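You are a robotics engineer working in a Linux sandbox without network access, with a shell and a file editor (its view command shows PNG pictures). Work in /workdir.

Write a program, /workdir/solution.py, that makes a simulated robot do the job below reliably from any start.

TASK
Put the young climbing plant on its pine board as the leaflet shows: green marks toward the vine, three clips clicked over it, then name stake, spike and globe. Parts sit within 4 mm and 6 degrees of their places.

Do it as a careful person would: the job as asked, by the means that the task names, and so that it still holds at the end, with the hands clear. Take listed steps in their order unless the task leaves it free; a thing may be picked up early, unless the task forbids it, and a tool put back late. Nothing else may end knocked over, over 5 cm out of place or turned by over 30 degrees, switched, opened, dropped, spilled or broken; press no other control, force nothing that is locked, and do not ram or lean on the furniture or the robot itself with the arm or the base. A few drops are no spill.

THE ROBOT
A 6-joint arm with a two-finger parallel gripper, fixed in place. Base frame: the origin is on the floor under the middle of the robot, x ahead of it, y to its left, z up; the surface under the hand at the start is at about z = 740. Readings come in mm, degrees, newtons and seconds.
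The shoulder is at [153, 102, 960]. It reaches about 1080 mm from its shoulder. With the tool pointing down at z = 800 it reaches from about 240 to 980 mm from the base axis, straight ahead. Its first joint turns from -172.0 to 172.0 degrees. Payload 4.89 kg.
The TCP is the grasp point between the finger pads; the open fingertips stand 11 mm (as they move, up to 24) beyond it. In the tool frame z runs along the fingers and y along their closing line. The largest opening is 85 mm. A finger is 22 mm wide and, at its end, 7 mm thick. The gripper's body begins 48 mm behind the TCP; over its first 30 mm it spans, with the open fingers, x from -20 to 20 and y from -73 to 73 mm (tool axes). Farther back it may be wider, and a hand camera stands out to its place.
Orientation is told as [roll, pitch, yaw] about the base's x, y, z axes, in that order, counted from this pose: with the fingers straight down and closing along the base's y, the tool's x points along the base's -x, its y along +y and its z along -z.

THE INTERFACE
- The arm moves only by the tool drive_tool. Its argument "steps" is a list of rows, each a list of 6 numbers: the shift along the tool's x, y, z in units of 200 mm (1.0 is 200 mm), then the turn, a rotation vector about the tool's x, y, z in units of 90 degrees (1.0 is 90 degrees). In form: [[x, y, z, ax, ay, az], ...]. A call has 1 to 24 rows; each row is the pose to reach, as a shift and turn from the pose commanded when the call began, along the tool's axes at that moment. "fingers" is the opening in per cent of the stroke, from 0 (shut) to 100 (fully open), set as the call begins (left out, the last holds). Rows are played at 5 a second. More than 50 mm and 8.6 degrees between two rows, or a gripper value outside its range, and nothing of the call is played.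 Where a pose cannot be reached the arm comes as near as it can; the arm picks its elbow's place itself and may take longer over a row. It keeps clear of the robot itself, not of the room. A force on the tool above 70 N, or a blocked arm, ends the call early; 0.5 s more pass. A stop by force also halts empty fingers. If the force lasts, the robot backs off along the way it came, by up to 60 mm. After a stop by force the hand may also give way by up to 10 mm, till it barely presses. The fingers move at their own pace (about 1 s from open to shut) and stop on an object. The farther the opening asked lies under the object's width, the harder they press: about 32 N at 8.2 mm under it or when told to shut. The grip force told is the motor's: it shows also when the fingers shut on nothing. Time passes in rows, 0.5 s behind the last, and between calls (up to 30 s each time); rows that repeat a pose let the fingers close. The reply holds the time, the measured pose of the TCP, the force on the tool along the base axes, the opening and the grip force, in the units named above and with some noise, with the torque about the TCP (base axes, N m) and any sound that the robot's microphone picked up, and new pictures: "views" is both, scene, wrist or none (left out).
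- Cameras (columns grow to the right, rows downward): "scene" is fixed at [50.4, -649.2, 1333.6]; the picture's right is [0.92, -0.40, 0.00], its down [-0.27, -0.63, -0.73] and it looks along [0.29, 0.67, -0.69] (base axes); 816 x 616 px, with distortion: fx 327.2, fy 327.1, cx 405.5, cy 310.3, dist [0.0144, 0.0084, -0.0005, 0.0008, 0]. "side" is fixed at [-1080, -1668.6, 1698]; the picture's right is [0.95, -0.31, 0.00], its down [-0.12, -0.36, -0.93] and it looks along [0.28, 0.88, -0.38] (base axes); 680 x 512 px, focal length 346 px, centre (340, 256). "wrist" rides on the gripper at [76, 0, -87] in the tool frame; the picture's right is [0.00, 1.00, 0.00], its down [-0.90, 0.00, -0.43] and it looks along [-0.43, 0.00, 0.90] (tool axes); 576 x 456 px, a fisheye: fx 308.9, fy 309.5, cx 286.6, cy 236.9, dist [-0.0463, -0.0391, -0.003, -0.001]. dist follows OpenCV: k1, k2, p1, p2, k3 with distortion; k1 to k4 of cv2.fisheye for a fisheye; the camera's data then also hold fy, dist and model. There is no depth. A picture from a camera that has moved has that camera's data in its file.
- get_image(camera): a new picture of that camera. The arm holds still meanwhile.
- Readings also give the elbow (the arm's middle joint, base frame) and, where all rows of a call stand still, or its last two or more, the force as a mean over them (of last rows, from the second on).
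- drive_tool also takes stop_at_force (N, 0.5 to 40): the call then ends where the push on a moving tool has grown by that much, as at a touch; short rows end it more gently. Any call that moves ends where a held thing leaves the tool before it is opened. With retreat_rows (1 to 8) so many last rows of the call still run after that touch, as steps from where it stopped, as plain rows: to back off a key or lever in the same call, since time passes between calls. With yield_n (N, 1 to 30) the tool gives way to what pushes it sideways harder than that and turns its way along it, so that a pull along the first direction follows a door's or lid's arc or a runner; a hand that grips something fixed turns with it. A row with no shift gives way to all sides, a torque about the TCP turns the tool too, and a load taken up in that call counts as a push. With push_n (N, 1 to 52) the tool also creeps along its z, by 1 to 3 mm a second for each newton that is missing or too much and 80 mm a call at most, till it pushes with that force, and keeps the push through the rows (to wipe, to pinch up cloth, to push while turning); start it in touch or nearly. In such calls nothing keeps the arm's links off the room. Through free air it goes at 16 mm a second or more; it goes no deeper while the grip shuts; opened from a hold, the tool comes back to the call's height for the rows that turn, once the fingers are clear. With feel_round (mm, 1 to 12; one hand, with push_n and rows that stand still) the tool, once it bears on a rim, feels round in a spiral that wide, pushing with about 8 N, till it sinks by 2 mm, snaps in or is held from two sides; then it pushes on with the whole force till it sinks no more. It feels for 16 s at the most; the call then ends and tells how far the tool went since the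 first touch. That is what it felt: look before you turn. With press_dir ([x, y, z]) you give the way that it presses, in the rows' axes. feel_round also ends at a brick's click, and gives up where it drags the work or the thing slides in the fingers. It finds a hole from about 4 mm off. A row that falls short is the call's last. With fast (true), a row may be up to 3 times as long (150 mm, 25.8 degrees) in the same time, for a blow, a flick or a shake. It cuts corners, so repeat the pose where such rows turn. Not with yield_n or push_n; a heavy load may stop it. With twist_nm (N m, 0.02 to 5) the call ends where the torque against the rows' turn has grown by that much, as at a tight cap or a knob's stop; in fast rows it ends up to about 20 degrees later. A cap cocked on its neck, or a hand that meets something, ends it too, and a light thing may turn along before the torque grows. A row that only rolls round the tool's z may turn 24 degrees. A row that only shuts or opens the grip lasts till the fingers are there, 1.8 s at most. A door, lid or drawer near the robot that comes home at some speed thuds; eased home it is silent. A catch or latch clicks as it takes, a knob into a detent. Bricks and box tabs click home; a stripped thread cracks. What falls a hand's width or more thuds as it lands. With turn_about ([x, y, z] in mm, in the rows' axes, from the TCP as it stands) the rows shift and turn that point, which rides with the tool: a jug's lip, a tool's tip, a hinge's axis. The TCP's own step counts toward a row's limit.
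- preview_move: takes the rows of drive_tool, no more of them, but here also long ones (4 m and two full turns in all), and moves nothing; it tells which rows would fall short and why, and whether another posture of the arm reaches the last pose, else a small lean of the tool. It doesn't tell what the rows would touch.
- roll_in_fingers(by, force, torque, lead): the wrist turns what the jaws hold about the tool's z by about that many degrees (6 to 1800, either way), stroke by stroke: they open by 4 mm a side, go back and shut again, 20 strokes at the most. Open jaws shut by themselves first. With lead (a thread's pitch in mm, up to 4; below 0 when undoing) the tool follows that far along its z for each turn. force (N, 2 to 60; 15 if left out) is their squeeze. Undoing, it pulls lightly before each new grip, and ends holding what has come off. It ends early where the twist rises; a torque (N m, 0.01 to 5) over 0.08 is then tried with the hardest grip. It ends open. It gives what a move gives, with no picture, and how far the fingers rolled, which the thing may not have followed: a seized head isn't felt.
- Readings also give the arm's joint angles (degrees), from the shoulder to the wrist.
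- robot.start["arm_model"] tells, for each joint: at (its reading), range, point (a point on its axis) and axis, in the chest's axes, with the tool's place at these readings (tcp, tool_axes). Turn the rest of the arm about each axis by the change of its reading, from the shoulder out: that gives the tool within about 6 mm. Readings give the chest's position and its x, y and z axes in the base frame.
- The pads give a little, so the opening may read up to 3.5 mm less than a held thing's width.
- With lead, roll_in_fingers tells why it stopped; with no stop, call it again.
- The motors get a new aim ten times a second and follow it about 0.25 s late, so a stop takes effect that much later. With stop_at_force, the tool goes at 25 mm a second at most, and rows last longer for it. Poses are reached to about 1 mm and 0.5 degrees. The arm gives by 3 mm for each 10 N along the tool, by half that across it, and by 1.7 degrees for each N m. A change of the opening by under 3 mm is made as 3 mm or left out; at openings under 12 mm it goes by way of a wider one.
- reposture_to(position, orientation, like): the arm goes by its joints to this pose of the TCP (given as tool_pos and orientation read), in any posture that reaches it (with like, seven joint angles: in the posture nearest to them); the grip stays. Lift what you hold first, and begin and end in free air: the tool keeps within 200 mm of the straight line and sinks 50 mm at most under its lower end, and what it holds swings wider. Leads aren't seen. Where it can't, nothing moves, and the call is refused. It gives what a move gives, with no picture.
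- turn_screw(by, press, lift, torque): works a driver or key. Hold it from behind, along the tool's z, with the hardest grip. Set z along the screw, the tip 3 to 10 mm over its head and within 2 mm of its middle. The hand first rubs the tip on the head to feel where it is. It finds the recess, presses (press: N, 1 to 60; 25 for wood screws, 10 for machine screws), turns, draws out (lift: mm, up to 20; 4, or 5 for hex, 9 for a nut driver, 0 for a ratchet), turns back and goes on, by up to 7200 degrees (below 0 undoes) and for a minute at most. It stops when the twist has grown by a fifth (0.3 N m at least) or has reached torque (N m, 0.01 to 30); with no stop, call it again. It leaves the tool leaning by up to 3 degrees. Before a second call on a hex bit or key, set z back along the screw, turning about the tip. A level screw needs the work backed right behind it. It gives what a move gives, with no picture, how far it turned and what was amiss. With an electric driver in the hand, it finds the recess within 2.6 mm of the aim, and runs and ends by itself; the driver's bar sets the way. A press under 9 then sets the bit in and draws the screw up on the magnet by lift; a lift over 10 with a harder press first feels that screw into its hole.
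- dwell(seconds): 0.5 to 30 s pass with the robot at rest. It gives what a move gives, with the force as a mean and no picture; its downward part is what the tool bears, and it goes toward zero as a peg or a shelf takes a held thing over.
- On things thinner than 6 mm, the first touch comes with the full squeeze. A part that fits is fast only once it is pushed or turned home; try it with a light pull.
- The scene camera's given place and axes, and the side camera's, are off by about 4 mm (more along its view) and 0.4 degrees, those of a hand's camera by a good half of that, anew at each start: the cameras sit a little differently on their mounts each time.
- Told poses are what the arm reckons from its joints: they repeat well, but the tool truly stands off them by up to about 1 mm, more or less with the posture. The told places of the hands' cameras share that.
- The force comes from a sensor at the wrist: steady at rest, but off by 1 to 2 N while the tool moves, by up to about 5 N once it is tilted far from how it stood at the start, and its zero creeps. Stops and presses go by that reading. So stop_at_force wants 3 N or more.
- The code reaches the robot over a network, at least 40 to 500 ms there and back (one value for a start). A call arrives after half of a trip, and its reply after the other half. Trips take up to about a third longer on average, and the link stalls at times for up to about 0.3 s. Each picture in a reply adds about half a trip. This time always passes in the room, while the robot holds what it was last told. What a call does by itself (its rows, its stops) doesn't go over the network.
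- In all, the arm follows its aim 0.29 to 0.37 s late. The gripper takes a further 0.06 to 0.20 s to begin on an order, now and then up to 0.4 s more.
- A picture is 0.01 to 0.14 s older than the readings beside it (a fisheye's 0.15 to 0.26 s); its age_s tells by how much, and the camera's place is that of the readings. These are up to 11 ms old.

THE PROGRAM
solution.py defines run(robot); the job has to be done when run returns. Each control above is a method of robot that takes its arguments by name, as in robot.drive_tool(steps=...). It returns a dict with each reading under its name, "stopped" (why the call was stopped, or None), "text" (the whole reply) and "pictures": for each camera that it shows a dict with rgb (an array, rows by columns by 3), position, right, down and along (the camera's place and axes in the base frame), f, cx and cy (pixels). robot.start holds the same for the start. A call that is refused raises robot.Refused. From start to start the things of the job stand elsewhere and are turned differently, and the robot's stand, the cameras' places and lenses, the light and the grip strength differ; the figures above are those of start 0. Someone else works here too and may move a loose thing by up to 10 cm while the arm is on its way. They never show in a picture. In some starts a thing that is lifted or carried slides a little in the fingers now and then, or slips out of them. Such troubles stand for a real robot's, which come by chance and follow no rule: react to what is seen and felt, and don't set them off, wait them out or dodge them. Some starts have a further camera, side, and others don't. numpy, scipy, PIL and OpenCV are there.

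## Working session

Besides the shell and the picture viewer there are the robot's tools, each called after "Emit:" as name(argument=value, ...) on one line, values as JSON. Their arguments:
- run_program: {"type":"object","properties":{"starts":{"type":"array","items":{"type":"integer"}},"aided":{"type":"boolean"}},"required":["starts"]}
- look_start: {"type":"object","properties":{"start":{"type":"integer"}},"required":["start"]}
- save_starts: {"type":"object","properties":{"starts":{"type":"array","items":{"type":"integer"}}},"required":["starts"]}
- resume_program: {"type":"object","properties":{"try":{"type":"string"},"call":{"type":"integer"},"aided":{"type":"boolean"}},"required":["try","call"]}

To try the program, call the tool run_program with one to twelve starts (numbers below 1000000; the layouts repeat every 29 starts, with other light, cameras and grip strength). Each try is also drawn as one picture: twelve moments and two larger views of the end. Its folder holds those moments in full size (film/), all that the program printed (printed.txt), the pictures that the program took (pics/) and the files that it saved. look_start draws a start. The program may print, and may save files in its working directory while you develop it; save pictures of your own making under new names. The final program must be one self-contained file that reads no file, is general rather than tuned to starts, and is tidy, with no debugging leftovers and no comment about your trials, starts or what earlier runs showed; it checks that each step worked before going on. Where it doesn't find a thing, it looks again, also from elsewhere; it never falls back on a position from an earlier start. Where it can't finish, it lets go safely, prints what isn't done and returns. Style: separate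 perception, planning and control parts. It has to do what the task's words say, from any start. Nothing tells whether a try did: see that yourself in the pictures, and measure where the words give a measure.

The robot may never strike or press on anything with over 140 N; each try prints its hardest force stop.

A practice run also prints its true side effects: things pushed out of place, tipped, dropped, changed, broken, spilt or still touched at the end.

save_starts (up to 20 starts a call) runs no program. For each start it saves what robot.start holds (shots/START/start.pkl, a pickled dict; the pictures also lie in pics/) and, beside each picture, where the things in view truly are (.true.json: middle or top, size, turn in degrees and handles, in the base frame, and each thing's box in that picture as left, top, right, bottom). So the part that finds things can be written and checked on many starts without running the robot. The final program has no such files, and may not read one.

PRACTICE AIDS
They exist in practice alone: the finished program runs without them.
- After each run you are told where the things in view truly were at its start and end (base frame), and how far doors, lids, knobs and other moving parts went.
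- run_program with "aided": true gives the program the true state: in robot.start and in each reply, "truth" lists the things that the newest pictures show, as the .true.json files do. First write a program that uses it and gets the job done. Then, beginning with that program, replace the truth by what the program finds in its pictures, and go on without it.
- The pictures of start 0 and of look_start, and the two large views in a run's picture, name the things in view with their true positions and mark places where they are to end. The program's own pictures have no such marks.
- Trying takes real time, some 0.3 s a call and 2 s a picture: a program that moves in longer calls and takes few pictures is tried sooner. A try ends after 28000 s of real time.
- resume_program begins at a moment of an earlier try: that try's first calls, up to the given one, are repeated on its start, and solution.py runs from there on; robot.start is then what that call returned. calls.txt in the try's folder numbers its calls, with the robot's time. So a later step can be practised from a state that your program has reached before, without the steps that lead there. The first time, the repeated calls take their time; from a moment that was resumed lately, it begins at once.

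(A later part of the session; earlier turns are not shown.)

Emit:
run_program(starts=[1039,1040,1041,1042,1043,1044,1045,1046,1047,1048,1049,1050])

```text
start 1039: the program ran to its end; ended at 699 s after 356 calls; force stops 0; side effects: none; picture: runs/113_start1039/film.png
truly, at the start (base frame, mm): filled nursery pot middle [714.0, -43.0, 811.0], turned 140.0 degrees; notched pine board middle [433.0, -6.0, 767.0], turned 47.0 degrees; young climbing plant middle [506.0, 129.0, 918.0], turned -43.0 degrees; white name stake middle [852.0, -378.0, 797.0], turned -43.0 degrees; clay watering spike middle [782.0, -402.0, 788.0], turned -88.0 degrees; blue watering globe middle [862.0, -225.0, 797.0], turned -31.0 degrees; green vine clip middle [803.0, -141.0, 756.0], turned 19.0 degrees; green vine clip middle [876.0, -433.0, 756.0], turned 174.0 degrees; green vine clip middle [648.0, -268.0, 756.0], turned -67.0 degrees
truly, at the end (base frame, mm): filled nursery pot middle [709.0, -41.0, 811.0], turned 27.0 degrees; notched pine board middle [697.0, -15.0, 979.0], turned 27.0 degrees; young climbing plant middle [712.0, -48.0, 980.0], turned 27.0 degrees; white name stake middle [682.0, -92.0, 868.0], turned 27.0 degrees; clay watering spike middle [764.0, -44.0, 843.0], turned 57.0 degrees; blue watering globe middle [764.0, -43.0, 892.0], turned 65.0 degrees; green vine clip middle [702.0, -26.0, 924.0], turned 27.0 degrees; green vine clip middle [702.0, -26.0, 1064.0], turned 27.0 degrees; green vine clip middle [702.0, -26.0, 994.0], turned 27.0 degrees
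truly, parts that move: mailer right front ear turns from 90 (shut) to 0 (open) degrees: -0 at the start, -0 to -0 on the way, -0 at the end; mailer front wall turns from 90 (shut) to 0 (open) degrees: 0 at the start, 0 to 0 on the way, 0 at the end; mailer left front ear turns from 90 (shut) to 0 (open) degrees: -0 at the start, -0 to -0 on the way, -0 at the end

start 1040: the program ran to its end; ended at 796 s after 369 calls; force stops 0; side effects: none; picture: runs/113_start1040/film.png
truly, at the start (base frame, mm): filled nursery pot middle [746.0, -59.0, 811.0], turned -17.0 degrees; notched pine board middle [459.0, 8.0, 767.0], turned 44.0 degrees; young climbing plant middle [538.0, 139.0, 918.0], turned -46.0 degrees; white name stake middle [859.0, -384.0, 797.0], turned -46.0 degrees; clay watering spike middle [595.0, -185.0, 788.0], turned 149.0 degrees; blue watering globe middle [971.0, -240.0, 797.0], turned -70.0 degrees; green vine clip middle [638.0, -230.0, 756.0], turned 37.0 degrees; green vine clip middle [864.0, -453.0, 756.0], turned -126.0 degrees; green vine clip middle [930.0, -177.0, 756.0], turned 92.0 degrees; staking kit board middle [683.0, -67.0, 761.0], turned -46.0 degrees
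truly, at the end (base frame, mm): filled nursery pot middle [749.0, -58.0, 811.0], turned -2.0 degrees; notched pine board middle [750.0, -28.0, 979.0], turned -2.0 degrees; young climbing plant middle [750.0, -67.0, 980.0], turned -2.0 degrees; white name stake middle [701.0, -90.0, 868.0], turned -2.0 degrees; clay watering spike middle [796.0, -87.0, 843.0], turned -79.0 degrees; blue watering globe middle [797.0, -87.0, 892.0], turned -2.0 degrees; green vine clip middle [750.0, -41.0, 994.0], turned -2.0 degrees; green vine clip middle [750.0, -41.0, 1064.0], turned -2.0 degrees; green vine clip middle [750.0, -41.0, 924.0], turned -2.0 degrees
truly, parts that move: mailer right front ear turns from 90 (shut) to 0 (open) degrees: -0 at the start, -0 to -0 on the way, -0 at the end; mailer front wall turns from 90 (shut) to 0 (open) degrees: 0 at the start, 0 to 0 on the way, 0 at the end; mailer left front ear turns from 90 (shut) to 0 (open) degrees: -0 at the start, -0 to -0 on the way, -0 at the end

start 1041: the program ran to its end; ended at 747 s after 356 calls; force stops 0; side effects: none; picture: runs/113_start1041/film.png
truly, at the start (base frame, mm): filled nursery pot middle [583.0, -202.0, 811.0], turned 138.0 degrees; notched pine board middle [415.0, 42.0, 767.0], turned 2.0 degrees; young climbing plant middle [561.0, 87.0, 918.0], turned -88.0 degrees; white name stake middle [452.0, -517.0, 797.0], turned -88.0 degrees; clay watering spike middle [572.0, -397.0, 788.0], turned 4.0 degrees; blue watering globe middle [527.0, -568.0, 797.0], turned 133.0 degrees; green vine clip middle [446.0, -422.0, 756.0], turned -81.0 degrees; green vine clip middle [490.0, -368.0, 756.0], turned 27.0 degrees; green vine clip middle [407.0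, -547.0, 756.0], turned -168.0 degrees
truly, at the end (base frame, mm): filled nursery pot middle [616.0, -208.0, 811.0], turned -20.0 degrees; notched pine board middle [626.0, -181.0, 979.0], turned -19.0 degrees; young climbing plant middle [613.0, -216.0, 980.0], turned -19.0 degrees; white name stake middle [561.0, -224.0, 868.0], turned -20.0 degrees; clay watering spike middle [651.0, -250.0, 843.0], turned 118.0 degrees; blue watering globe middle [650.0, -250.0, 892.0], turned -118.0 degrees; green vine clip middle [621.0, -193.0, 994.0], turned -19.0 degrees; green vine clip middle [621.0, -193.0, 924.0], turned -19.0 degrees; green vine clip middle [621.0, -193.0, 1064.0], turned -19.0 degrees

start 1042: the program ran to its end; ended at 785 s after 356 calls; force stops 0; side effects: none; picture: runs/113_start1042/film.png
truly, at the start (base frame, mm): filled nursery pot middle [760.0, 1.0, 811.0], turned -127.0 degrees; notched pine board middle [496.0, 23.0, 767.0], turned 45.0 degrees; young climbing plant middle [572.0, 157.0, 918.0], turned -45.0 degrees; white name stake middle [907.0, -358.0, 797.0], turned -45.0 degrees; clay watering spike middle [908.0, -110.0, 788.0], turned -72.0 degrees; blue watering globe middle [897.0, -227.0, 797.0], turned 168.0 degrees; green vine clip middle [793.0, -256.0, 756.0], turned -103.0 degrees; green vine clip middle [601.0, -155.0, 755.0], turned -72.0 degrees; green vine clip middle [794.0, -156.0, 756.0], turned -48.0 degrees
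truly, at the end (base frame, mm): filled nursery pot middle [759.0, 7.0, 811.0], turned 5.0 degrees; notched pine board middle [756.0, 36.0, 979.0], turned 5.0 degrees; young climbing plant middle [759.0, -2.0, 980.0], turned 5.0 degrees; white name stake middle [715.0, -30.0, 868.0], turned 5.0 degrees; clay watering spike middle [809.0, -18.0, 843.0], turned -10.0 degrees; blue watering globe middle [810.0, -17.0, 892.0], turned -87.0 degrees; green vine clip middle [757.0, 23.0, 924.0], turned 5.0 degrees; green vine clip middle [757.0, 23.0, 994.0], turned 5.0 degrees; green vine clip middle [757.0, 23.0, 1064.0], turned 5.0 degrees
truly, parts that move: mailer right front ear turns from 90 (shut) to 0 (open) degrees: -0 at the start, -0 to -0 on the way, -0 at the end; mailer right inner wall turns from 90 (shut) to 0 (open) degrees: 0 at the start, 0 to 0 on the way, 0 at the end; mailer front wall turns from 90 (shut) to 0 (open) degrees: 0 at the start, 0 to 0 on the way, 0 at the end; mailer right outer wall turns from 90 (shut) to 0 (open) degrees: -0 at the start, -0 to -0 on the way, -0 at the end; mailer left front ear turns from 90 (shut) to 0 (open) degrees: -0 at the start, -0 to -0 on the way, -0 at the end

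start 1043: the program ran to its end; ended at 770 s after 378 calls; force stops 0; side effects: none; picture: runs/113_start1043/film.png
truly, at the start (base frame, mm): filled nursery pot middle [595.0, 246.0, 811.0], turned 28.0 degrees; notched pine board middle [332.0, 262.0, 767.0], turned 45.0 degrees; young climbing plant middle [409.0, 395.0, 918.0], turned -45.0 degrees; white name stake middle [741.0, -122.0, 797.0], turned -45.0 degrees; clay watering spike middle [671.0, -4.0, 788.0], turned 36.0 degrees; blue watering globe middle [862.0, -11.0, 797.0], turned 81.0 degrees; green vine clip middle [794.0, -136.0, 756.0], turned -164.0 degrees; green vine clip middle [752.0, 120.0, 756.0], turned -105.0 degrees; green vine clip middle [624.0, 79.0, 756.0], turned 57.0 degrees; staking kit board middle [559.0, 191.0, 761.0], turned -45.0 degrees
truly, at the end (base frame, mm): filled nursery pot middle [591.0, 249.0, 811.0], turned 24.0 degrees; notched pine board middle [578.0, 276.0, 979.0], turned 23.0 degrees; young climbing plant middle [593.0, 242.0, 980.0], turned 24.0 degrees; white name stake middle [560.0, 200.0, 868.0], turned 24.0 degrees; clay watering spike middle [645.0, 241.0, 843.0], turned 159.0 degrees; blue watering globe middle [645.0, 241.0, 892.0], turned -171.0 degrees; green vine clip middle [583.0, 264.0, 1064.0], turned 23.0 degrees; green vine clip middle [583.0, 264.0, 994.0], turned 23.0 degrees; green vine clip middle [583.0, 264.0, 924.0], turned 23.0 degrees

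start 1044: the program ran to its end; ended at 628 s after 358 calls; force stops 0; side effects: none; picture: runs/113_start1044/film.png
truly, at the start (base frame, mm): filled nursery pot middle [581.0, -280.0, 811.0], turned -91.0 degrees; notched pine board middle [431.0, -66.0, 767.0], turned -1.0 degrees; young climbing plant middle [580.0, -30.0, 918.0], turned -91.0 degrees; white name stake middle [435.0, -627.0, 797.0], turned -91.0 degrees; clay watering spike middle [668.0, -480.0, 788.0], turned 149.0 degrees; blue watering globe middle [529.0, -553.0, 797.0], turned -31.0 degrees; green vine clip middle [478.0, -397.0, 756.0], turned -158.0 degrees; green vine clip middle [482.0, -483.0, 756.0], turned -44.0 degrees; green vine clip middle [366.0, -449.0, 754.0], turned -92.0 degrees; staking kit board middle [536.0, -279.0, 761.0], turned -91.0 degrees
truly, at the end (base frame, mm): filled nursery pot middle [583.0, -280.0, 811.0], turned -31.0 degrees; notched pine board middle [598.0, -254.0, 979.0], turned -31.0 degrees; young climbing plant middle [579.0, -286.0, 980.0], turned -30.0 degrees; white name stake middle [525.0, -284.0, 868.0], turned -31.0 degrees; clay watering spike middle [610.0, -327.0, 843.0], turned -140.0 degrees; blue watering globe middle [610.0, -327.0, 892.0], turned 69.0 degrees; green vine clip middle [591.0, -265.0, 924.0], turned -31.0 degrees; green vine clip middle [591.0, -265.0, 994.0], turned -31.0 degrees; green vine clip middle [591.0, -265.0, 1064.0], turned -31.0 degrees
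truly, parts that move: mailer right front ear turns from 90 (shut) to 0 (open) degrees: -0 at the start, -0 to -0 on the way, -0 at the end; mailer front wall turns from 90 (shut) to 0 (open) degrees: 0 at the start, 0 to 0 on the way, 0 at the end; mailer right outer wall turns from 90 (shut) to 0 (open) degrees: -0 at the start, -0 to -0 on the way, -0 at the end; mailer right inner wall turns from 90 (shut) to 0 (open) degrees: 0 at the start, 0 to 0 on the way, 0 at the end; mailer left front ear turns from 90 (shut) to 0 (open) degrees: -0 at the start, -0 to -0 on the way, -0 at the end; mailer left inner wall turns from 90 (shut) to 0 (open) degrees: 0 at the start, 0 to 0 on the way, 0 at the end; mailer left outer wall turns from 90 (shut) to 0 (open) degrees: -0 at the start, -0 to -0 on the way, -0 at the end

start 1045: the program ran to its end; ended at 690 s after 355 calls; force stops 0; side effects: none; picture: runs/113_start1045/film.png
truly, at the start (base frame, mm): filled nursery pot middle [784.0, 34.0, 811.0], turned 38.0 degrees; notched pine board middle [480.0, 125.0, 767.0], turned 44.0 degrees; young climbing plant middle [559.0, 256.0, 918.0], turned -46.0 degrees; white name stake middle [883.0, -265.0, 797.0], turned -46.0 degrees; clay watering spike middle [833.0, -85.0, 788.0], turned -22.0 degrees; blue watering globe middle [978.0, -77.0, 797.0], turned -19.0 degrees; green vine clip middle [619.0, -83.0, 756.0], turned -108.0 degrees; green vine clip middle [889.0, -312.0, 756.0], turned 103.0 degrees; green vine clip middle [879.0, -123.0, 756.0], turned -48.0 degrees
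truly, at the end (base frame, mm): filled nursery pot middle [784.0, 36.0, 811.0], turned 11.0 degrees; notched pine board middle [778.0, 65.0, 979.0], turned 11.0 degrees; young climbing plant middle [786.0, 28.0, 980.0], turned 12.0 degrees; white name stake middle [745.0, -5.0, 868.0], turned 12.0 degrees; clay watering spike middle [836.0, 19.0, 843.0], turned 10.0 degrees; blue watering globe middle [837.0, 19.0, 892.0], turned 46.0 degrees; green vine clip middle [781.0, 52.0, 924.0], turned 11.0 degrees; green vine clip middle [781.0, 52.0, 1064.0], turned 11.0 degrees; green vine clip middle [781.0, 52.0, 994.0], turned 11.0 degrees
truly, parts that move: mailer left front ear turns from 90 (shut) to 0 (open) degrees: -0 at the start, -0 to -0 on the way, -0 at the end; mailer front wall turns from 90 (shut) to 0 (open) degrees: 0 at the start, 0 to 0 on the way, 0 at the end; mailer right front ear turns from 90 (shut) to 0 (open) degrees: -0 at the start, -0 to -0 on the way, -0 at the end

start 1046: the program ran to its end; ended at 704 s after 382 calls; force stops 0; side effects: none; picture: runs/113_start1046/film.png
truly, at the start (base frame, mm): filled nursery pot middle [774.0, -78.0, 811.0], turned -164.0 degrees; notched pine board middle [433.0, 13.0, 767.0], turned 45.0 degrees; young climbing plant middle [510.0, 146.0, 918.0], turned -45.0 degrees; white name stake middle [838.0, -373.0, 797.0], turned -45.0 degrees; clay watering spike middle [585.0, -175.0, 788.0], turned 84.0 degrees; blue watering globe middle [896.0, -190.0, 797.0], turned 61.0 degrees; green vine clip middle [790.0, -277.0, 756.0], turned 67.0 degrees; green vine clip middle [814.0, -414.0, 756.0], turned 107.0 degrees; green vine clip middle [734.0, -355.0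, 756.0], turned 28.0 degrees; staking kit board middle [658.0, -59.0, 761.0], turned -45.0 degrees
truly, at the end (base frame, mm): filled nursery pot middle [775.0, -79.0, 811.0], turned 0.0 degrees; notched pine board middle [775.0, -49.0, 979.0], turned 0.0 degrees; young climbing plant middle [775.0, -87.0, 980.0], turned 1.0 degrees; white name stake middle [728.0, -111.0, 868.0], turned 0.0 degrees; clay watering spike middle [823.0, -106.0, 843.0], turned -144.0 degrees; blue watering globe middle [824.0, -106.0, 892.0], turned 100.0 degrees; green vine clip middle [775.0, -62.0, 924.0], turned 0.0 degrees; green vine clip middle [775.0, -62.0, 1064.0], turned 0.0 degrees; green vine clip middle [775.0, -62.0, 994.0], turned 0.0 degrees
truly, parts that move: mailer right front ear turns from 90 (shut) to 0 (open) degrees: -0 at the start, -0 to -0 on the way, -0 at the end; mailer front wall turns from 90 (shut) to 0 (open) degrees: 0 at the start, 0 to 0 on the way, 0 at the end

start 1047: the program ran to its end; ended at 847 s after 382 calls; force stops 0; side effects: none; picture: runs/113_start1047/film.png
truly, at the start (base frame, mm): filled nursery pot middle [750.0, -71.0, 811.0], turned -47.0 degrees; notched pine board middle [494.0, -23.0, 767.0], turned 43.0 degrees; young climbing plant middle [575.0, 107.0, 918.0], turned -47.0 degrees; white name stake middle [889.0, -421.0, 797.0], turned -47.0 degrees; clay watering spike middle [724.0, -247.0, 788.0], turned -77.0 degrees; blue watering globe middle [1012.0, -259.0, 797.0], turned -60.0 degrees; green vine clip middle [834.0, -290.0, 756.0], turned 177.0 degrees; green vine clip middle [826.0, -434.0, 756.0], turned 152.0 degrees; green vine clip middle [857.0, -125.0, 756.0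], turned 171.0 degrees; staking kit board middle [717.0, -102.0, 761.0], turned -47.0 degrees
truly, at the end (base frame, mm): filled nursery pot middle [752.0, -69.0, 811.0], turned -2.0 degrees; notched pine board middle [753.0, -39.0, 979.0], turned -2.0 degrees; young climbing plant middle [751.0, -77.0, 980.0], turned -2.0 degrees; white name stake middle [704.0, -100.0, 868.0], turned -2.0 degrees; clay watering spike middle [798.0, -98.0, 843.0], turned 26.0 degrees; blue watering globe middle [799.0, -97.0, 892.0], turned -7.0 degrees; green vine clip middle [753.0, -52.0, 994.0], turned -2.0 degrees; green vine clip middle [753.0, -52.0, 1064.0], turned -2.0 degrees; green vine clip middle [753.0, -52.0, 924.0], turned -2.0 degrees

start 1048: the program ran to its end; ended at 722 s after 378 calls; force stops 0; side effects: none; picture: runs/113_start1048/film.png
truly, at the start (base frame, mm): filled nursery pot middle [750.0, 17.0, 811.0], turned 151.0 degrees; notched pine board middle [469.0, 30.0, 767.0], turned 47.0 degrees; young climbing plant middle [540.0, 166.0, 918.0], turned -43.0 degrees; white name stake middle [893.0, -336.0, 797.0], turned -43.0 degrees; clay watering spike middle [558.0, -117.0, 788.0], turned 123.0 degrees; blue watering globe middle [977.0, -239.0, 797.0], turned 144.0 degrees; green vine clip middle [954.0, -84.0, 756.0], turned -118.0 degrees; green vine clip middle [802.0, -313.0, 756.0], turned 47.0 degrees; green vine clip middle [847.0, -379.0, 756.0], turned 159.0 degrees; staking kit board middle [698.0, -32.0, 761.0], turned -43.0 degrees
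truly, at the end (base frame, mm): filled nursery pot middle [748.0, 20.0, 811.0], turned 19.0 degrees; notched pine board middle [738.0, 47.0, 979.0], turned 20.0 degrees; young climbing plant middle [751.0, 12.0, 980.0], turned 20.0 degrees; white name stake middle [714.0, -27.0, 868.0], turned 19.0 degrees; clay watering spike middle [801.0, 10.0, 843.0], turned -75.0 degrees; blue watering globe middle [801.0, 11.0, 892.0], turned -111.0 degrees; green vine clip middle [742.0, 35.0, 924.0], turned 20.0 degrees; green vine clip middle [742.0, 35.0, 1064.0], turned 20.0 degrees; green vine clip middle [742.0, 35.0, 994.0], turned 20.0 degrees
truly, parts that move: mailer right inner wall turns from 90 (shut) to 0 (open) degrees: 0 at the start, 0 to 0 on the way, 0 at the end; mailer right front ear turns from 90 (shut) to 0 (open) degrees: -0 at the start, -0 to -0 on the way, -0 at the end; mailer right outer wall turns from 90 (shut) to 0 (open) degrees: -0 at the start, -0 to -0 on the way, -0 at the end; mailer front wall turns from 90 (shut) to 0 (open) degrees: 0 at the start, 0 to 0 on the way, 0 at the end; mailer left front ear turns from 90 (shut) to 0 (open) degrees: -0 at the start, -0 to -0 on the way, -0 at the end; mailer left inner wall turns from 90 (shut) to 0 (open) degrees: 0 at the start, 0 to 0 on the way, 0 at the end

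start 1049: the program ran to its end; ended at 625 s after 334 calls; force stops 0; side effects: none; picture: runs/113_start1049/film.png
truly, at the start (base frame, mm): filled nursery pot middle [697.0, -25.0, 811.0], turned -45.0 degrees; notched pine board middle [438.0, 14.0, 767.0], turned 45.0 degrees; young climbing plant middle [515.0, 147.0, 918.0], turned -45.0 degrees; white name stake middle [847.0, -369.0, 797.0], turned -45.0 degrees; clay watering spike middle [799.0, -98.0, 788.0], turned 156.0 degrees; blue watering globe middle [977.0, -310.0, 797.0], turned 99.0 degrees; green vine clip middle [698.0, -287.0, 756.0], turned -72.0 degrees; green vine clip middle [532.0, 8.0, 756.0], turned -76.0 degrees; green vine clip middle [724.0, -360.0, 752.0], turned 45.0 degrees; staking kit board middle [665.0, -57.0, 761.0], turned -45.0 degrees
truly, at the end (base frame, mm): filled nursery pot middle [698.0, -23.0, 811.0], turned 8.0 degrees; notched pine board middle [694.0, 6.0, 979.0], turned 8.0 degrees; young climbing plant middle [699.0, -31.0, 980.0], turned 9.0 degrees; white name stake middle [655.0, -63.0, 868.0], turned 8.0 degrees; clay watering spike middle [748.0, -44.0, 843.0], turned 153.0 degrees; blue watering globe middle [749.0, -43.0, 892.0], turned -168.0 degrees; green vine clip middle [696.0, -7.0, 924.0], turned 8.0 degrees; green vine clip middle [696.0, -7.0, 994.0], turned 8.0 degrees; green vine clip middle [696.0, -7.0, 1064.0], turned 8.0 degrees

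start 1050: the program ran to its end; ended at 810 s after 363 calls; force stops 0; side effects: none; picture: runs/113_start1050/film.png
truly, at the start (base frame, mm): filled nursery pot middle [764.0, 0.0, 811.0], turned -60.0 degrees; notched pine board middle [489.0, 28.0, 767.0], turned 45.0 degrees; young climbing plant middle [566.0, 160.0, 918.0], turned -45.0 degrees; white name stake middle [896.0, -358.0, 797.0], turned -45.0 degrees; clay watering spike middle [831.0, -245.0, 788.0], turned -160.0 degrees; blue watering globe middle [991.0, -139.0, 797.0], turned -108.0 degrees; green vine clip middle [531.0, 92.0, 756.0], turned 109.0 degrees; green vine clip middle [786.0, -165.0, 756.0], turned 110.0 degrees; green vine clip middle [889.0, -62.0, 756.0], turned -165.0 degrees
truly, at the end (base frame, mm): filled nursery pot middle [765.0, 2.0, 811.0], turned 6.0 degrees; notched pine board middle [761.0, 31.0, 979.0], turned 6.0 degrees; young climbing plant middle [765.0, -6.0, 980.0], turned 7.0 degrees; white name stake middle [721.0, -36.0, 868.0], turned 6.0 degrees; clay watering spike middle [815.0, -21.0, 843.0], turned -54.0 degrees; blue watering globe middle [815.0, -20.0, 892.0], turned -63.0 degrees; green vine clip middle [763.0, 19.0, 1064.0], turned 6.0 degrees; green vine clip middle [763.0, 19.0, 994.0], turned 6.0 degrees; green vine clip middle [763.0, 19.0, 924.0], turned 6.0 degrees
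truly, parts that move: mailer right front ear turns from 90 (shut) to 0 (open) degrees: -0 at the start, -0 to -0 on the way, -0 at the end; mailer right inner wall turns from 90 (shut) to 0 (open) degrees: 0 at the start, 0 to 0 on the way, 0 at the end; mailer right outer wall turns from 90 (shut) to 0 (open) degrees: -0 at the start, -0 to -0 on the way, -0 at the end; mailer front wall turns from 90 (shut) to 0 (open) degrees: 0 at the start, 0 to 0 on the way, 0 at the end; mailer left front ear turns from 90 (shut) to 0 (open) degrees: -0 at the start, -0 to -0 on the way, -0 at the end; mailer left inner wall turns from 90 (shut) to 0 (open) degrees: 0 at the start, 0 to 0 on the way, 0 at the end; mailer left outer wall turns from 90 (shut) to 0 (open) degrees: -0 at the start, -0 to -0 on the way, -0 at the end
```

```bash
cd /workdir && for d in runs/113_start*; do echo "$d: $(tr '\n' '|' < $d/printed.txt | cut -c1-300)"; done
```

```text
runs/113_start1039: 
runs/113_start1040: 
runs/113_start1041: 
runs/113_start1042: 
runs/113_start1043: 
runs/113_start1044: 
runs/113_start1045: 
runs/113_start1046: 
runs/113_start1047: 
runs/113_start1048: 
runs/113_start1049: 
runs/113_start1050: 
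```

View /workdir/runs/113_start1047/film.png

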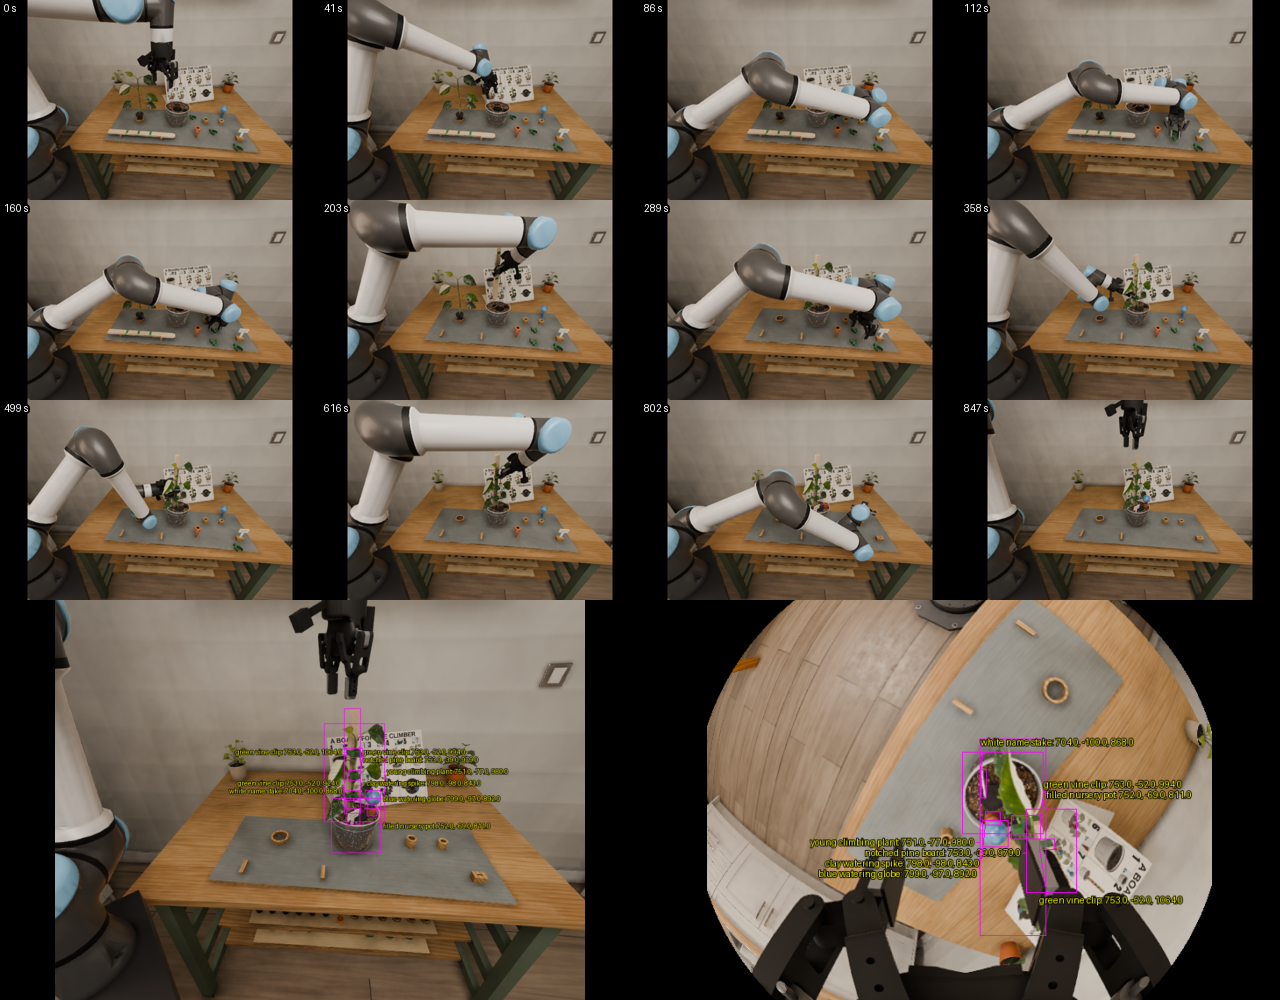

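Emit:
run_program(starts=[1051,1052,1053,1054,1055,1056,1057,1058,1059,1060,1061,1062])

```text
start 1051: the program ran to its end; ended at 813 s after 406 calls; force stops 0; side effects: none; picture: runs/114_start1051/film.png
truly, at the start (base frame, mm): filled nursery pot middle [740.0, -162.0, 811.0], turned -19.0 degrees; notched pine board middle [578.0, 91.0, 767.0], turned 0.0 degrees; young climbing plant middle [727.0, 130.0, 918.0], turned -90.0 degrees; white name stake middle [593.0, -469.0, 797.0], turned -90.0 degrees; clay watering spike middle [579.0, -165.0, 788.0], turned 159.0 degrees; blue watering globe middle [689.0, -514.0, 797.0], turned 46.0 degrees; green vine clip middle [599.0, -529.0, 756.0], turned 22.0 degrees; green vine clip middle [621.0, -386.0, 756.0], turned -77.0 degrees; green vine clip middle [579.0, -336.0, 756.0], turned -170.0 degrees; staking kit board middle [687.0, -120.0, 761.0], turned -90.0 degrees
truly, at the end (base frame, mm): filled nursery pot middle [741.0, -160.0, 811.0], turned -18.0 degrees; notched pine board middle [751.0, -132.0, 979.0], turned -18.0 degrees; young climbing plant middle [738.0, -167.0, 980.0], turned -18.0 degrees; white name stake middle [687.0, -177.0, 868.0], turned -18.0 degrees; clay watering spike middle [778.0, -201.0, 843.0], turned -95.0 degrees; blue watering globe middle [779.0, -200.0, 892.0], turned 142.0 degrees; green vine clip middle [747.0, -144.0, 1064.0], turned -18.0 degrees; green vine clip middle [747.0, -144.0, 994.0], turned -18.0 degrees; green vine clip middle [747.0, -144.0, 924.0], turned -18.0 degrees
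clip 1: the clip 1 does not go in

start 1052: the program ran to its end; ended at 882 s after 431 calls; force stops 0; side effects: none; picture: runs/114_start1052/film.png
truly, at the start (base frame, mm): filled nursery pot middle [743.0, -45.0, 811.0], turned 160.0 degrees; notched pine board middle [453.0, -15.0, 767.0], turned 47.0 degrees; young climbing plant middle [526.0, 120.0, 918.0], turned -43.0 degrees; white name stake middle [873.0, -387.0, 797.0], turned -43.0 degrees; clay watering spike middle [794.0, -213.0, 788.0], turned -76.0 degrees; blue watering globe middle [1008.0, -301.0, 797.0], turned -63.0 degrees; green vine clip middle [474.0, -91.0, 756.0], turned 98.0 degrees; green vine clip middle [800.0, -298.0, 756.0], turned 79.0 degrees; green vine clip middle [871.0, -120.0, 756.0], turned 96.0 degrees
truly, at the end (base frame, mm): filled nursery pot middle [742.0, -43.0, 811.0], turned 14.0 degrees; notched pine board middle [734.0, -14.0, 979.0], turned 15.0 degrees; young climbing plant middle [744.0, -50.0, 980.0], turned 15.0 degrees; white name stake middle [704.0, -87.0, 868.0], turned 14.0 degrees; clay watering spike middle [795.0, -57.0, 843.0], turned 13.0 degrees; blue watering globe middle [795.0, -57.0, 892.0], turned 163.0 degrees; green vine clip middle [738.0, -27.0, 1064.0], turned 15.0 degrees; green vine clip middle [738.0, -27.0, 994.0], turned 15.0 degrees; green vine clip middle [738.0, -27.0, 924.0], turned 15.0 degrees
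globe: it slipped out of the fingers

start 1053: the program ran to its end; ended at 841 s after 411 calls; force stops 0; side effects: none; picture: runs/114_start1053/film.png
truly, at the start (base frame, mm): filled nursery pot middle [754.0, 244.0, 811.0], turned 166.0 degrees; notched pine board middle [581.0, 494.0, 767.0], turned 0.0 degrees; young climbing plant middle [729.0, 535.0, 918.0], turned -90.0 degrees; white name stake middle [603.0, -66.0, 797.0], turned -90.0 degrees; clay watering spike middle [537.0, 235.0, 788.0], turned 13.0 degrees; blue watering globe middle [730.0, -80.0, 797.0], turned 98.0 degrees; green vine clip middle [624.0, 425.0, 756.0], turned -48.0 degrees; green vine clip middle [534.0, 363.0, 756.0], turned 156.0 degrees; green vine clip middle [579.0, -136.0, 756.0], turned -165.0 degrees; staking kit board middle [693.0, 285.0, 761.0], turned -90.0 degrees
truly, at the end (base frame, mm): filled nursery pot middle [718.0, 239.0, 811.0], turned 33.0 degrees; notched pine board middle [702.0, 264.0, 979.0], turned 34.0 degrees; young climbing plant middle [721.0, 232.0, 980.0], turned 34.0 degrees; white name stake middle [697.0, 185.0, 868.0], turned 33.0 degrees; clay watering spike middle [772.0, 242.0, 843.0], turned 138.0 degrees; blue watering globe middle [773.0, 243.0, 892.0], turned -129.0 degrees; green vine clip middle [709.0, 253.0, 924.0], turned 34.0 degrees; green vine clip middle [709.0, 253.0, 994.0], turned 34.0 degrees; green vine clip middle [709.0, 253.0, 1064.0], turned 34.0 degrees
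truly, parts that move: mailer left front ear turns from 90 (shut) to 0 (open) degrees: -0 at the start, -0 to -0 on the way, -0 at the end; mailer front wall turns from 90 (shut) to 0 (open) degrees: 0 at the start, 0 to 0 on the way, 0 at the end; mailer left outer wall turns from 90 (shut) to 0 (open) degrees: -0 at the start, -0 to -0 on the way, -0 at the end; mailer right front ear turns from 90 (shut) to 0 (open) degrees: -0 at the start, -0 to -0 on the way, -0 at the end; mailer right inner wall turns from 90 (shut) to 0 (open) degrees: 0 at the start, 0 to 0 on the way, 0 at the end; mailer right outer wall turns from 90 (shut) to 0 (open) degrees: -0 at the start, -0 to -0 on the way, -0 at the end; mailer left inner wall turns from 90 (shut) to 0 (open) degrees: 0 at the start, 0 to 0 on the way, 0 at the end
board: it slipped out of the fingers

start 1054: the program ran to its end; ended at 771 s after 374 calls; force stops 0; side effects: none; picture: runs/114_start1054/film.png
truly, at the start (base frame, mm): filled nursery pot middle [704.0, -36.0, 811.0], turned -43.0 degrees; notched pine board middle [445.0, -4.0, 767.0], turned 47.0 degrees; young climbing plant middle [517.0, 131.0, 918.0], turned -43.0 degrees; white name stake middle [864.0, -375.0, 797.0], turned -43.0 degrees; clay watering spike middle [938.0, -128.0, 788.0], turned 87.0 degrees; blue watering globe middle [984.0, -197.0, 797.0], turned -164.0 degrees; green vine clip middle [812.0, -226.0, 756.0], turned 56.0 degrees; green vine clip middle [786.0, -163.0, 756.0], turned -81.0 degrees; green vine clip middle [779.0, -399.0, 754.0], turned 106.0 degrees; staking kit board middle [673.0, -68.0, 761.0], turned -43.0 degrees
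truly, at the end (base frame, mm): filled nursery pot middle [705.0, -32.0, 811.0], turned 8.0 degrees; notched pine board middle [701.0, -2.0, 979.0], turned 8.0 degrees; young climbing plant middle [706.0, -40.0, 980.0], turned 8.0 degrees; white name stake middle [663.0, -71.0, 868.0], turned 8.0 degrees; clay watering spike middle [756.0, -53.0, 843.0], turned 151.0 degrees; blue watering globe middle [756.0, -52.0, 892.0], turned -102.0 degrees; green vine clip middle [702.0, -14.0, 994.0], turned 8.0 degrees; green vine clip middle [702.0, -14.0, 924.0], turned 8.0 degrees; green vine clip middle [702.0, -14.0, 1064.0], turned 8.0 degrees

start 1055: the program ran to its end; ended at 881 s after 415 calls; force stops 0; side effects: none; picture: runs/114_start1055/film.png
truly, at the start (base frame, mm): filled nursery pot middle [798.0, -22.0, 811.0], turned 10.0 degrees; notched pine board middle [503.0, 8.0, 767.0], turned 46.0 degrees; young climbing plant middle [578.0, 142.0, 918.0], turned -44.0 degrees; white name stake middle [917.0, -370.0, 797.0], turned -44.0 degrees; clay watering spike middle [915.0, -223.0, 788.0], turned 64.0 degrees; blue watering globe middle [954.0, -334.0, 797.0], turned 133.0 degrees; green vine clip middle [842.0, -376.0, 756.0], turned 63.0 degrees; green vine clip middle [699.0, -231.0, 756.0], turned -71.0 degrees; green vine clip middle [886.0, -298.0, 756.0], turned -25.0 degrees
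truly, at the end (base frame, mm): filled nursery pot middle [796.0, -20.0, 811.0], turned 5.0 degrees; notched pine board middle [793.0, 10.0, 979.0], turned 5.0 degrees; young climbing plant middle [797.0, -28.0, 980.0], turned 6.0 degrees; white name stake middle [752.0, -57.0, 868.0], turned 5.0 degrees; clay watering spike middle [845.0, -44.0, 843.0], turned 175.0 degrees; blue watering globe middle [845.0, -43.0, 892.0], turned -122.0 degrees; green vine clip middle [794.0, -3.0, 1064.0], turned 5.0 degrees; green vine clip middle [794.0, -3.0, 924.0], turned 5.0 degrees; green vine clip middle [794.0, -3.0, 994.0], turned 5.0 degrees
truly, parts that move: mailer left front ear turns from 90 (shut) to 0 (open) degrees: -0 at the start, -0 to -0 on the way, -0 at the end; mailer front wall turns from 90 (shut) to 0 (open) degrees: 0 at the start, 0 to 0 on the way, 0 at the end; mailer right front ear turns from 90 (shut) to 0 (open) degrees: -0 at the start, -0 to -0 on the way, -0 at the end
board: it slipped out of the fingers

start 1056: the program ran to its end; ended at 917 s after 434 calls; force stops 0; side effects: none; picture: runs/114_start1056/film.png
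truly, at the start (base frame, mm): filled nursery pot middle [599.0, -198.0, 811.0], turned -55.0 degrees; notched pine board middle [420.0, 50.0, 767.0], turned 0.0 degrees; young climbing plant middle [568.0, 90.0, 918.0], turned -90.0 degrees; white name stake middle [438.0, -510.0, 797.0], turned -90.0 degrees; clay watering spike middle [436.0, -454.0, 788.0], turned -10.0 degrees; blue watering globe middle [550.0, -545.0, 797.0], turned -175.0 degrees; green vine clip middle [674.0, -406.0, 756.0], turned -89.0 degrees; green vine clip middle [525.0, -381.0, 756.0], turned 20.0 degrees; green vine clip middle [447.0, -590.0, 753.0], turned 104.0 degrees; staking kit board middle [530.0, -160.0, 761.0], turned -90.0 degrees
truly, at the end (base frame, mm): filled nursery pot middle [632.0, -202.0, 811.0], turned -32.0 degrees; notched pine board middle [647.0, -176.0, 979.0], turned -31.0 degrees; young climbing plant middle [629.0, -209.0, 980.0], turned -37.0 degrees; white name stake middle [574.0, -205.0, 868.0], turned -32.0 degrees; clay watering spike middle [656.0, -251.0, 843.0], turned 111.0 degrees; blue watering globe middle [656.0, -251.0, 892.0], turned -77.0 degrees; green vine clip middle [640.0, -187.0, 994.0], turned -31.0 degrees; green vine clip middle [640.0, -187.0, 924.0], turned -31.0 degrees; green vine clip middle [640.0, -187.0, 1064.0], turned -31.0 degrees

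start 1057: the program ran to its end; ended at 725 s after 397 calls; force stops 0; side effects: none; picture: runs/114_start1057/film.png
truly, at the start (base frame, mm): filled nursery pot middle [807.0, -131.0, 811.0], turned 140.0 degrees; notched pine board middle [510.0, -57.0, 767.0], turned 44.0 degrees; young climbing plant middle [587.0, 76.0, 918.0], turned -46.0 degrees; white name stake middle [914.0, -444.0, 797.0], turned -46.0 degrees; clay watering spike middle [875.0, -405.0, 788.0], turned -24.0 degrees; blue watering globe middle [1058.0, -270.0, 797.0], turned 97.0 degrees; green vine clip middle [766.0, 4.0, 756.0], turned 77.0 degrees; green vine clip middle [852.0, -302.0, 756.0], turned 123.0 degrees; green vine clip middle [790.0, -305.0, 756.0], turned -72.0 degrees; staking kit board middle [735.0, -130.0, 761.0], turned -46.0 degrees
truly, at the end (base frame, mm): filled nursery pot middle [806.0, -129.0, 811.0], turned -10.0 degrees; notched pine board middle [811.0, -100.0, 979.0], turned -10.0 degrees; young climbing plant middle [804.0, -136.0, 980.0], turned -9.0 degrees; white name stake middle [754.0, -154.0, 868.0], turned -10.0 degrees; clay watering spike middle [848.0, -163.0, 843.0], turned 57.0 degrees; blue watering globe middle [848.0, -163.0, 892.0], turned 142.0 degrees; green vine clip middle [809.0, -112.0, 924.0], turned -10.0 degrees; green vine clip middle [809.0, -112.0, 1064.0], turned -10.0 degrees; green vine clip middle [809.0, -112.0, 994.0], turned -10.0 degrees
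truly, parts that move: mailer left front ear turns from 90 (shut) to 0 (open) degrees: -0 at the start, -0 to -0 on the way, -0 at the end; mailer left outer wall turns from 90 (shut) to 0 (open) degrees: -0 at the start, -0 to -0 on the way, -0 at the end; mailer front wall turns from 90 (shut) to 0 (open) degrees: 0 at the start, 0 to 0 on the way, 0 at the end; mailer right front ear turns from 90 (shut) to 0 (open) degrees: -0 at the start, -0 to -0 on the way, -0 at the end; mailer right inner wall turns from 90 (shut) to 0 (open) degrees: 0 at the start, 0 to 0 on the way, 0 at the end; mailer right outer wall turns from 90 (shut) to 0 (open) degrees: -0 at the start, -0 to -0 on the way, -0 at the end; mailer left inner wall turns from 90 (shut) to 0 (open) degrees: 0 at the start, 0 to 0 on the way, 0 at the end

start 1058: the program ran to its end; ended at 751 s after 398 calls; force stops 0; side effects: none; picture: runs/114_start1058/film.png
truly, at the start (base frame, mm): filled nursery pot middle [575.0, -260.0, 811.0], turned -90.0 degrees; notched pine board middle [420.0, -50.0, 767.0], turned 0.0 degrees; young climbing plant middle [568.0, -10.0, 918.0], turned -90.0 degrees; white name stake middle [438.0, -610.0, 797.0], turned -90.0 degrees; clay watering spike middle [450.0, -718.0, 754.0], turned -176.0 degrees; blue watering globe middle [569.0, -598.0, 797.0], turned 139.0 degrees; green vine clip middle [478.0, -409.0, 756.0], turned -13.0 degrees; green vine clip middle [513.0, -499.0, 756.0], turned 96.0 degrees; green vine clip middle [396.0, -442.0, 756.0], turned 164.0 degrees; staking kit board middle [530.0, -260.0, 761.0], turned -90.0 degrees
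truly, at the end (base frame, mm): filled nursery pot middle [607.0, -273.0, 811.0], turned -22.0 degrees; notched pine board middle [617.0, -245.0, 979.0], turned -22.0 degrees; young climbing plant middle [603.0, -281.0, 980.0], turned -21.0 degrees; white name stake middle [550.0, -286.0, 868.0], turned -22.0 degrees; clay watering spike middle [641.0, -316.0, 843.0], turned 31.0 degrees; blue watering globe middle [641.0, -316.0, 892.0], turned -113.0 degrees; green vine clip middle [612.0, -257.0, 924.0], turned -22.0 degrees; green vine clip middle [612.0, -257.0, 1064.0], turned -22.0 degrees; green vine clip middle [612.0, -257.0, 994.0], turned -22.0 degrees

start 1059: the program ran to its end; ended at 866 s after 405 calls; force stops 0; side effects: none; picture: runs/114_start1059/film.png
truly, at the start (base frame, mm): filled nursery pot middle [674.0, 45.0, 811.0], turned -149.0 degrees; notched pine board middle [403.0, 49.0, 767.0], turned 45.0 degrees; young climbing plant middle [479.0, 182.0, 918.0], turned -45.0 degrees; white name stake middle [812.0, -334.0, 797.0], turned -45.0 degrees; clay watering spike middle [798.0, -78.0, 788.0], turned -110.0 degrees; blue watering globe middle [847.0, -246.0, 797.0], turned -129.0 degrees; green vine clip middle [753.0, -385.0, 754.0], turned 151.0 degrees; green vine clip middle [764.0, -229.0, 756.0], turned 124.0 degrees; green vine clip middle [877.0, -68.0, 756.0], turned 87.0 degrees; staking kit board middle [629.0, -21.0, 761.0], turned -45.0 degrees
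truly, at the end (base frame, mm): filled nursery pot middle [673.0, 44.0, 811.0], turned 6.0 degrees; notched pine board middle [670.0, 73.0, 979.0], turned 6.0 degrees; young climbing plant middle [673.0, 35.0, 980.0], turned 6.0 degrees; white name stake middle [629.0, 6.0, 868.0], turned 7.0 degrees; clay watering spike middle [723.0, 21.0, 843.0], turned -70.0 degrees; blue watering globe middle [723.0, 22.0, 892.0], turned -22.0 degrees; green vine clip middle [671.0, 61.0, 994.0], turned 6.0 degrees; green vine clip middle [671.0, 61.0, 1064.0], turned 6.0 degrees; green vine clip middle [671.0, 61.0, 924.0], turned 6.0 degrees

start 1060: the program ran to its end; ended at 684 s after 394 calls; force stops 0; side effects: none; picture: runs/114_start1060/film.png
truly, at the start (base frame, mm): filled nursery pot middle [611.0, 248.0, 811.0], turned 168.0 degrees; notched pine board middle [330.0, 250.0, 767.0], turned 47.0 degrees; young climbing plant middle [401.0, 386.0, 918.0], turned -43.0 degrees; white name stake middle [755.0, -116.0, 797.0], turned -43.0 degrees; clay watering spike middle [659.0, 37.0, 788.0], turned -104.0 degrees; blue watering globe middle [836.0, -8.0, 797.0], turned 152.0 degrees; green vine clip middle [738.0, 34.0, 756.0], turned 60.0 degrees; green vine clip middle [544.0, 47.0, 756.0], turned -53.0 degrees; green vine clip middle [626.0, -64.0, 756.0], turned -61.0 degrees
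truly, at the end (base frame, mm): filled nursery pot middle [601.0, 257.0, 811.0], turned 25.0 degrees; notched pine board middle [588.0, 284.0, 979.0], turned 25.0 degrees; young climbing plant middle [604.0, 250.0, 980.0], turned 25.0 degrees; white name stake middle [569.0, 213.0, 868.0], turned 25.0 degrees; clay watering spike middle [655.0, 252.0, 843.0], turned 19.0 degrees; blue watering globe middle [656.0, 252.0, 892.0], turned -99.0 degrees; green vine clip middle [594.0, 272.0, 924.0], turned 25.0 degrees; green vine clip middle [594.0, 272.0, 994.0], turned 25.0 degrees; green vine clip middle [594.0, 272.0, 1064.0], turned 25.0 degrees

start 1061: the program ran to its end; ended at 744 s after 345 calls; force stops 0; side effects: none; picture: runs/114_start1061/film.png
truly, at the start (base frame, mm): filled nursery pot middle [456.0, 501.0, 811.0], turned -43.0 degrees; notched pine board middle [197.0, 533.0, 767.0], turned 47.0 degrees; young climbing plant middle [270.0, 668.0, 918.0], turned -43.0 degrees; white name stake middle [617.0, 161.0, 797.0], turned -43.0 degrees; clay watering spike middle [590.0, 411.0, 788.0], turned 123.0 degrees; blue watering globe middle [723.0, 190.0, 797.0], turned 47.0 degrees; green vine clip middle [267.0, 539.0, 756.0], turned -121.0 degrees; green vine clip middle [308.0, 532.0, 756.0], turned 44.0 degrees; green vine clip middle [594.0, 76.0, 753.0], turned 138.0 degrees
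truly, at the end (base frame, mm): filled nursery pot middle [455.0, 502.0, 811.0], turned 60.0 degrees; notched pine board middle [429.0, 517.0, 979.0], turned 60.0 degrees; young climbing plant middle [462.0, 499.0, 980.0], turned 61.0 degrees; white name stake middle [461.0, 446.0, 868.0], turned 60.0 degrees; clay watering spike middle [502.0, 530.0, 843.0], turned -161.0 degrees; blue watering globe middle [502.0, 530.0, 892.0], turned 177.0 degrees; green vine clip middle [440.0, 511.0, 994.0], turned 60.0 degrees; green vine clip middle [440.0, 511.0, 924.0], turned 60.0 degrees; green vine clip middle [441.0, 511.0, 1064.0], turned 60.0 degrees
truly, parts that move: mailer left front ear turns from 90 (shut) to 0 (open) degrees: -0 at the start, -0 to -0 on the way, -0 at the end; mailer front wall turns from 90 (shut) to 0 (open) degrees: 0 at the start, 0 to 0 on the way, 0 at the end; mailer left outer wall turns from 90 (shut) to 0 (open) degrees: -0 at the start, -0 to -0 on the way, -0 at the end; mailer left inner wall turns from 90 (shut) to 0 (open) degrees: 0 at the start, 0 to 0 on the way, 0 at the end; mailer right front ear turns from 90 (shut) to 0 (open) degrees: -0 at the start, -0 to -0 on the way, -0 at the end; mailer right inner wall turns from 90 (shut) to 0 (open) degrees: 0 at the start, 0 to 0 on the way, 0 at the end; mailer right outer wall turns from 90 (shut) to 0 (open) degrees: -0 at the start, -0 to -0 on the way, -0 at the end

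start 1062: the program ran to its end; ended at 761 s after 389 calls; force stops 0; side effects: none; picture: runs/114_start1062/film.png
truly, at the start (base frame, mm): filled nursery pot middle [510.0, -614.0, 811.0], turned 9.0 degrees; notched pine board middle [320.0, -350.0, 767.0], turned 0.0 degrees; young climbing plant middle [468.0, -310.0, 918.0], turned -90.0 degrees; white name stake middle [338.0, -910.0, 797.0], turned -90.0 degrees; clay watering spike middle [430.0, -761.0, 788.0], turned -34.0 degrees; blue watering globe middle [534.0, -828.0, 797.0], turned -37.0 degrees; green vine clip middle [385.0, -438.0, 756.0], turned -89.0 degrees; green vine clip middle [278.0, -685.0, 756.0], turned 112.0 degrees; green vine clip middle [377.0, -708.0, 756.0], turned 142.0 degrees
truly, at the end (base frame, mm): filled nursery pot middle [511.0, -611.0, 811.0], turned -54.0 degrees; notched pine board middle [535.0, -593.0, 979.0], turned -54.0 degrees; young climbing plant middle [504.0, -616.0, 980.0], turned -54.0 degrees; white name stake middle [456.0, -592.0, 868.0], turned -54.0 degrees; clay watering spike middle [517.0, -666.0, 843.0], turned 22.0 degrees; blue watering globe middle [517.0, -666.0, 892.0], turned 7.0 degrees; green vine clip middle [525.0, -601.0, 994.0], turned -54.0 degrees; green vine clip middle [525.0, -601.0, 1064.0], turned -54.0 degrees; green vine clip middle [525.0, -601.0, 924.0], turned -54.0 degrees
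```

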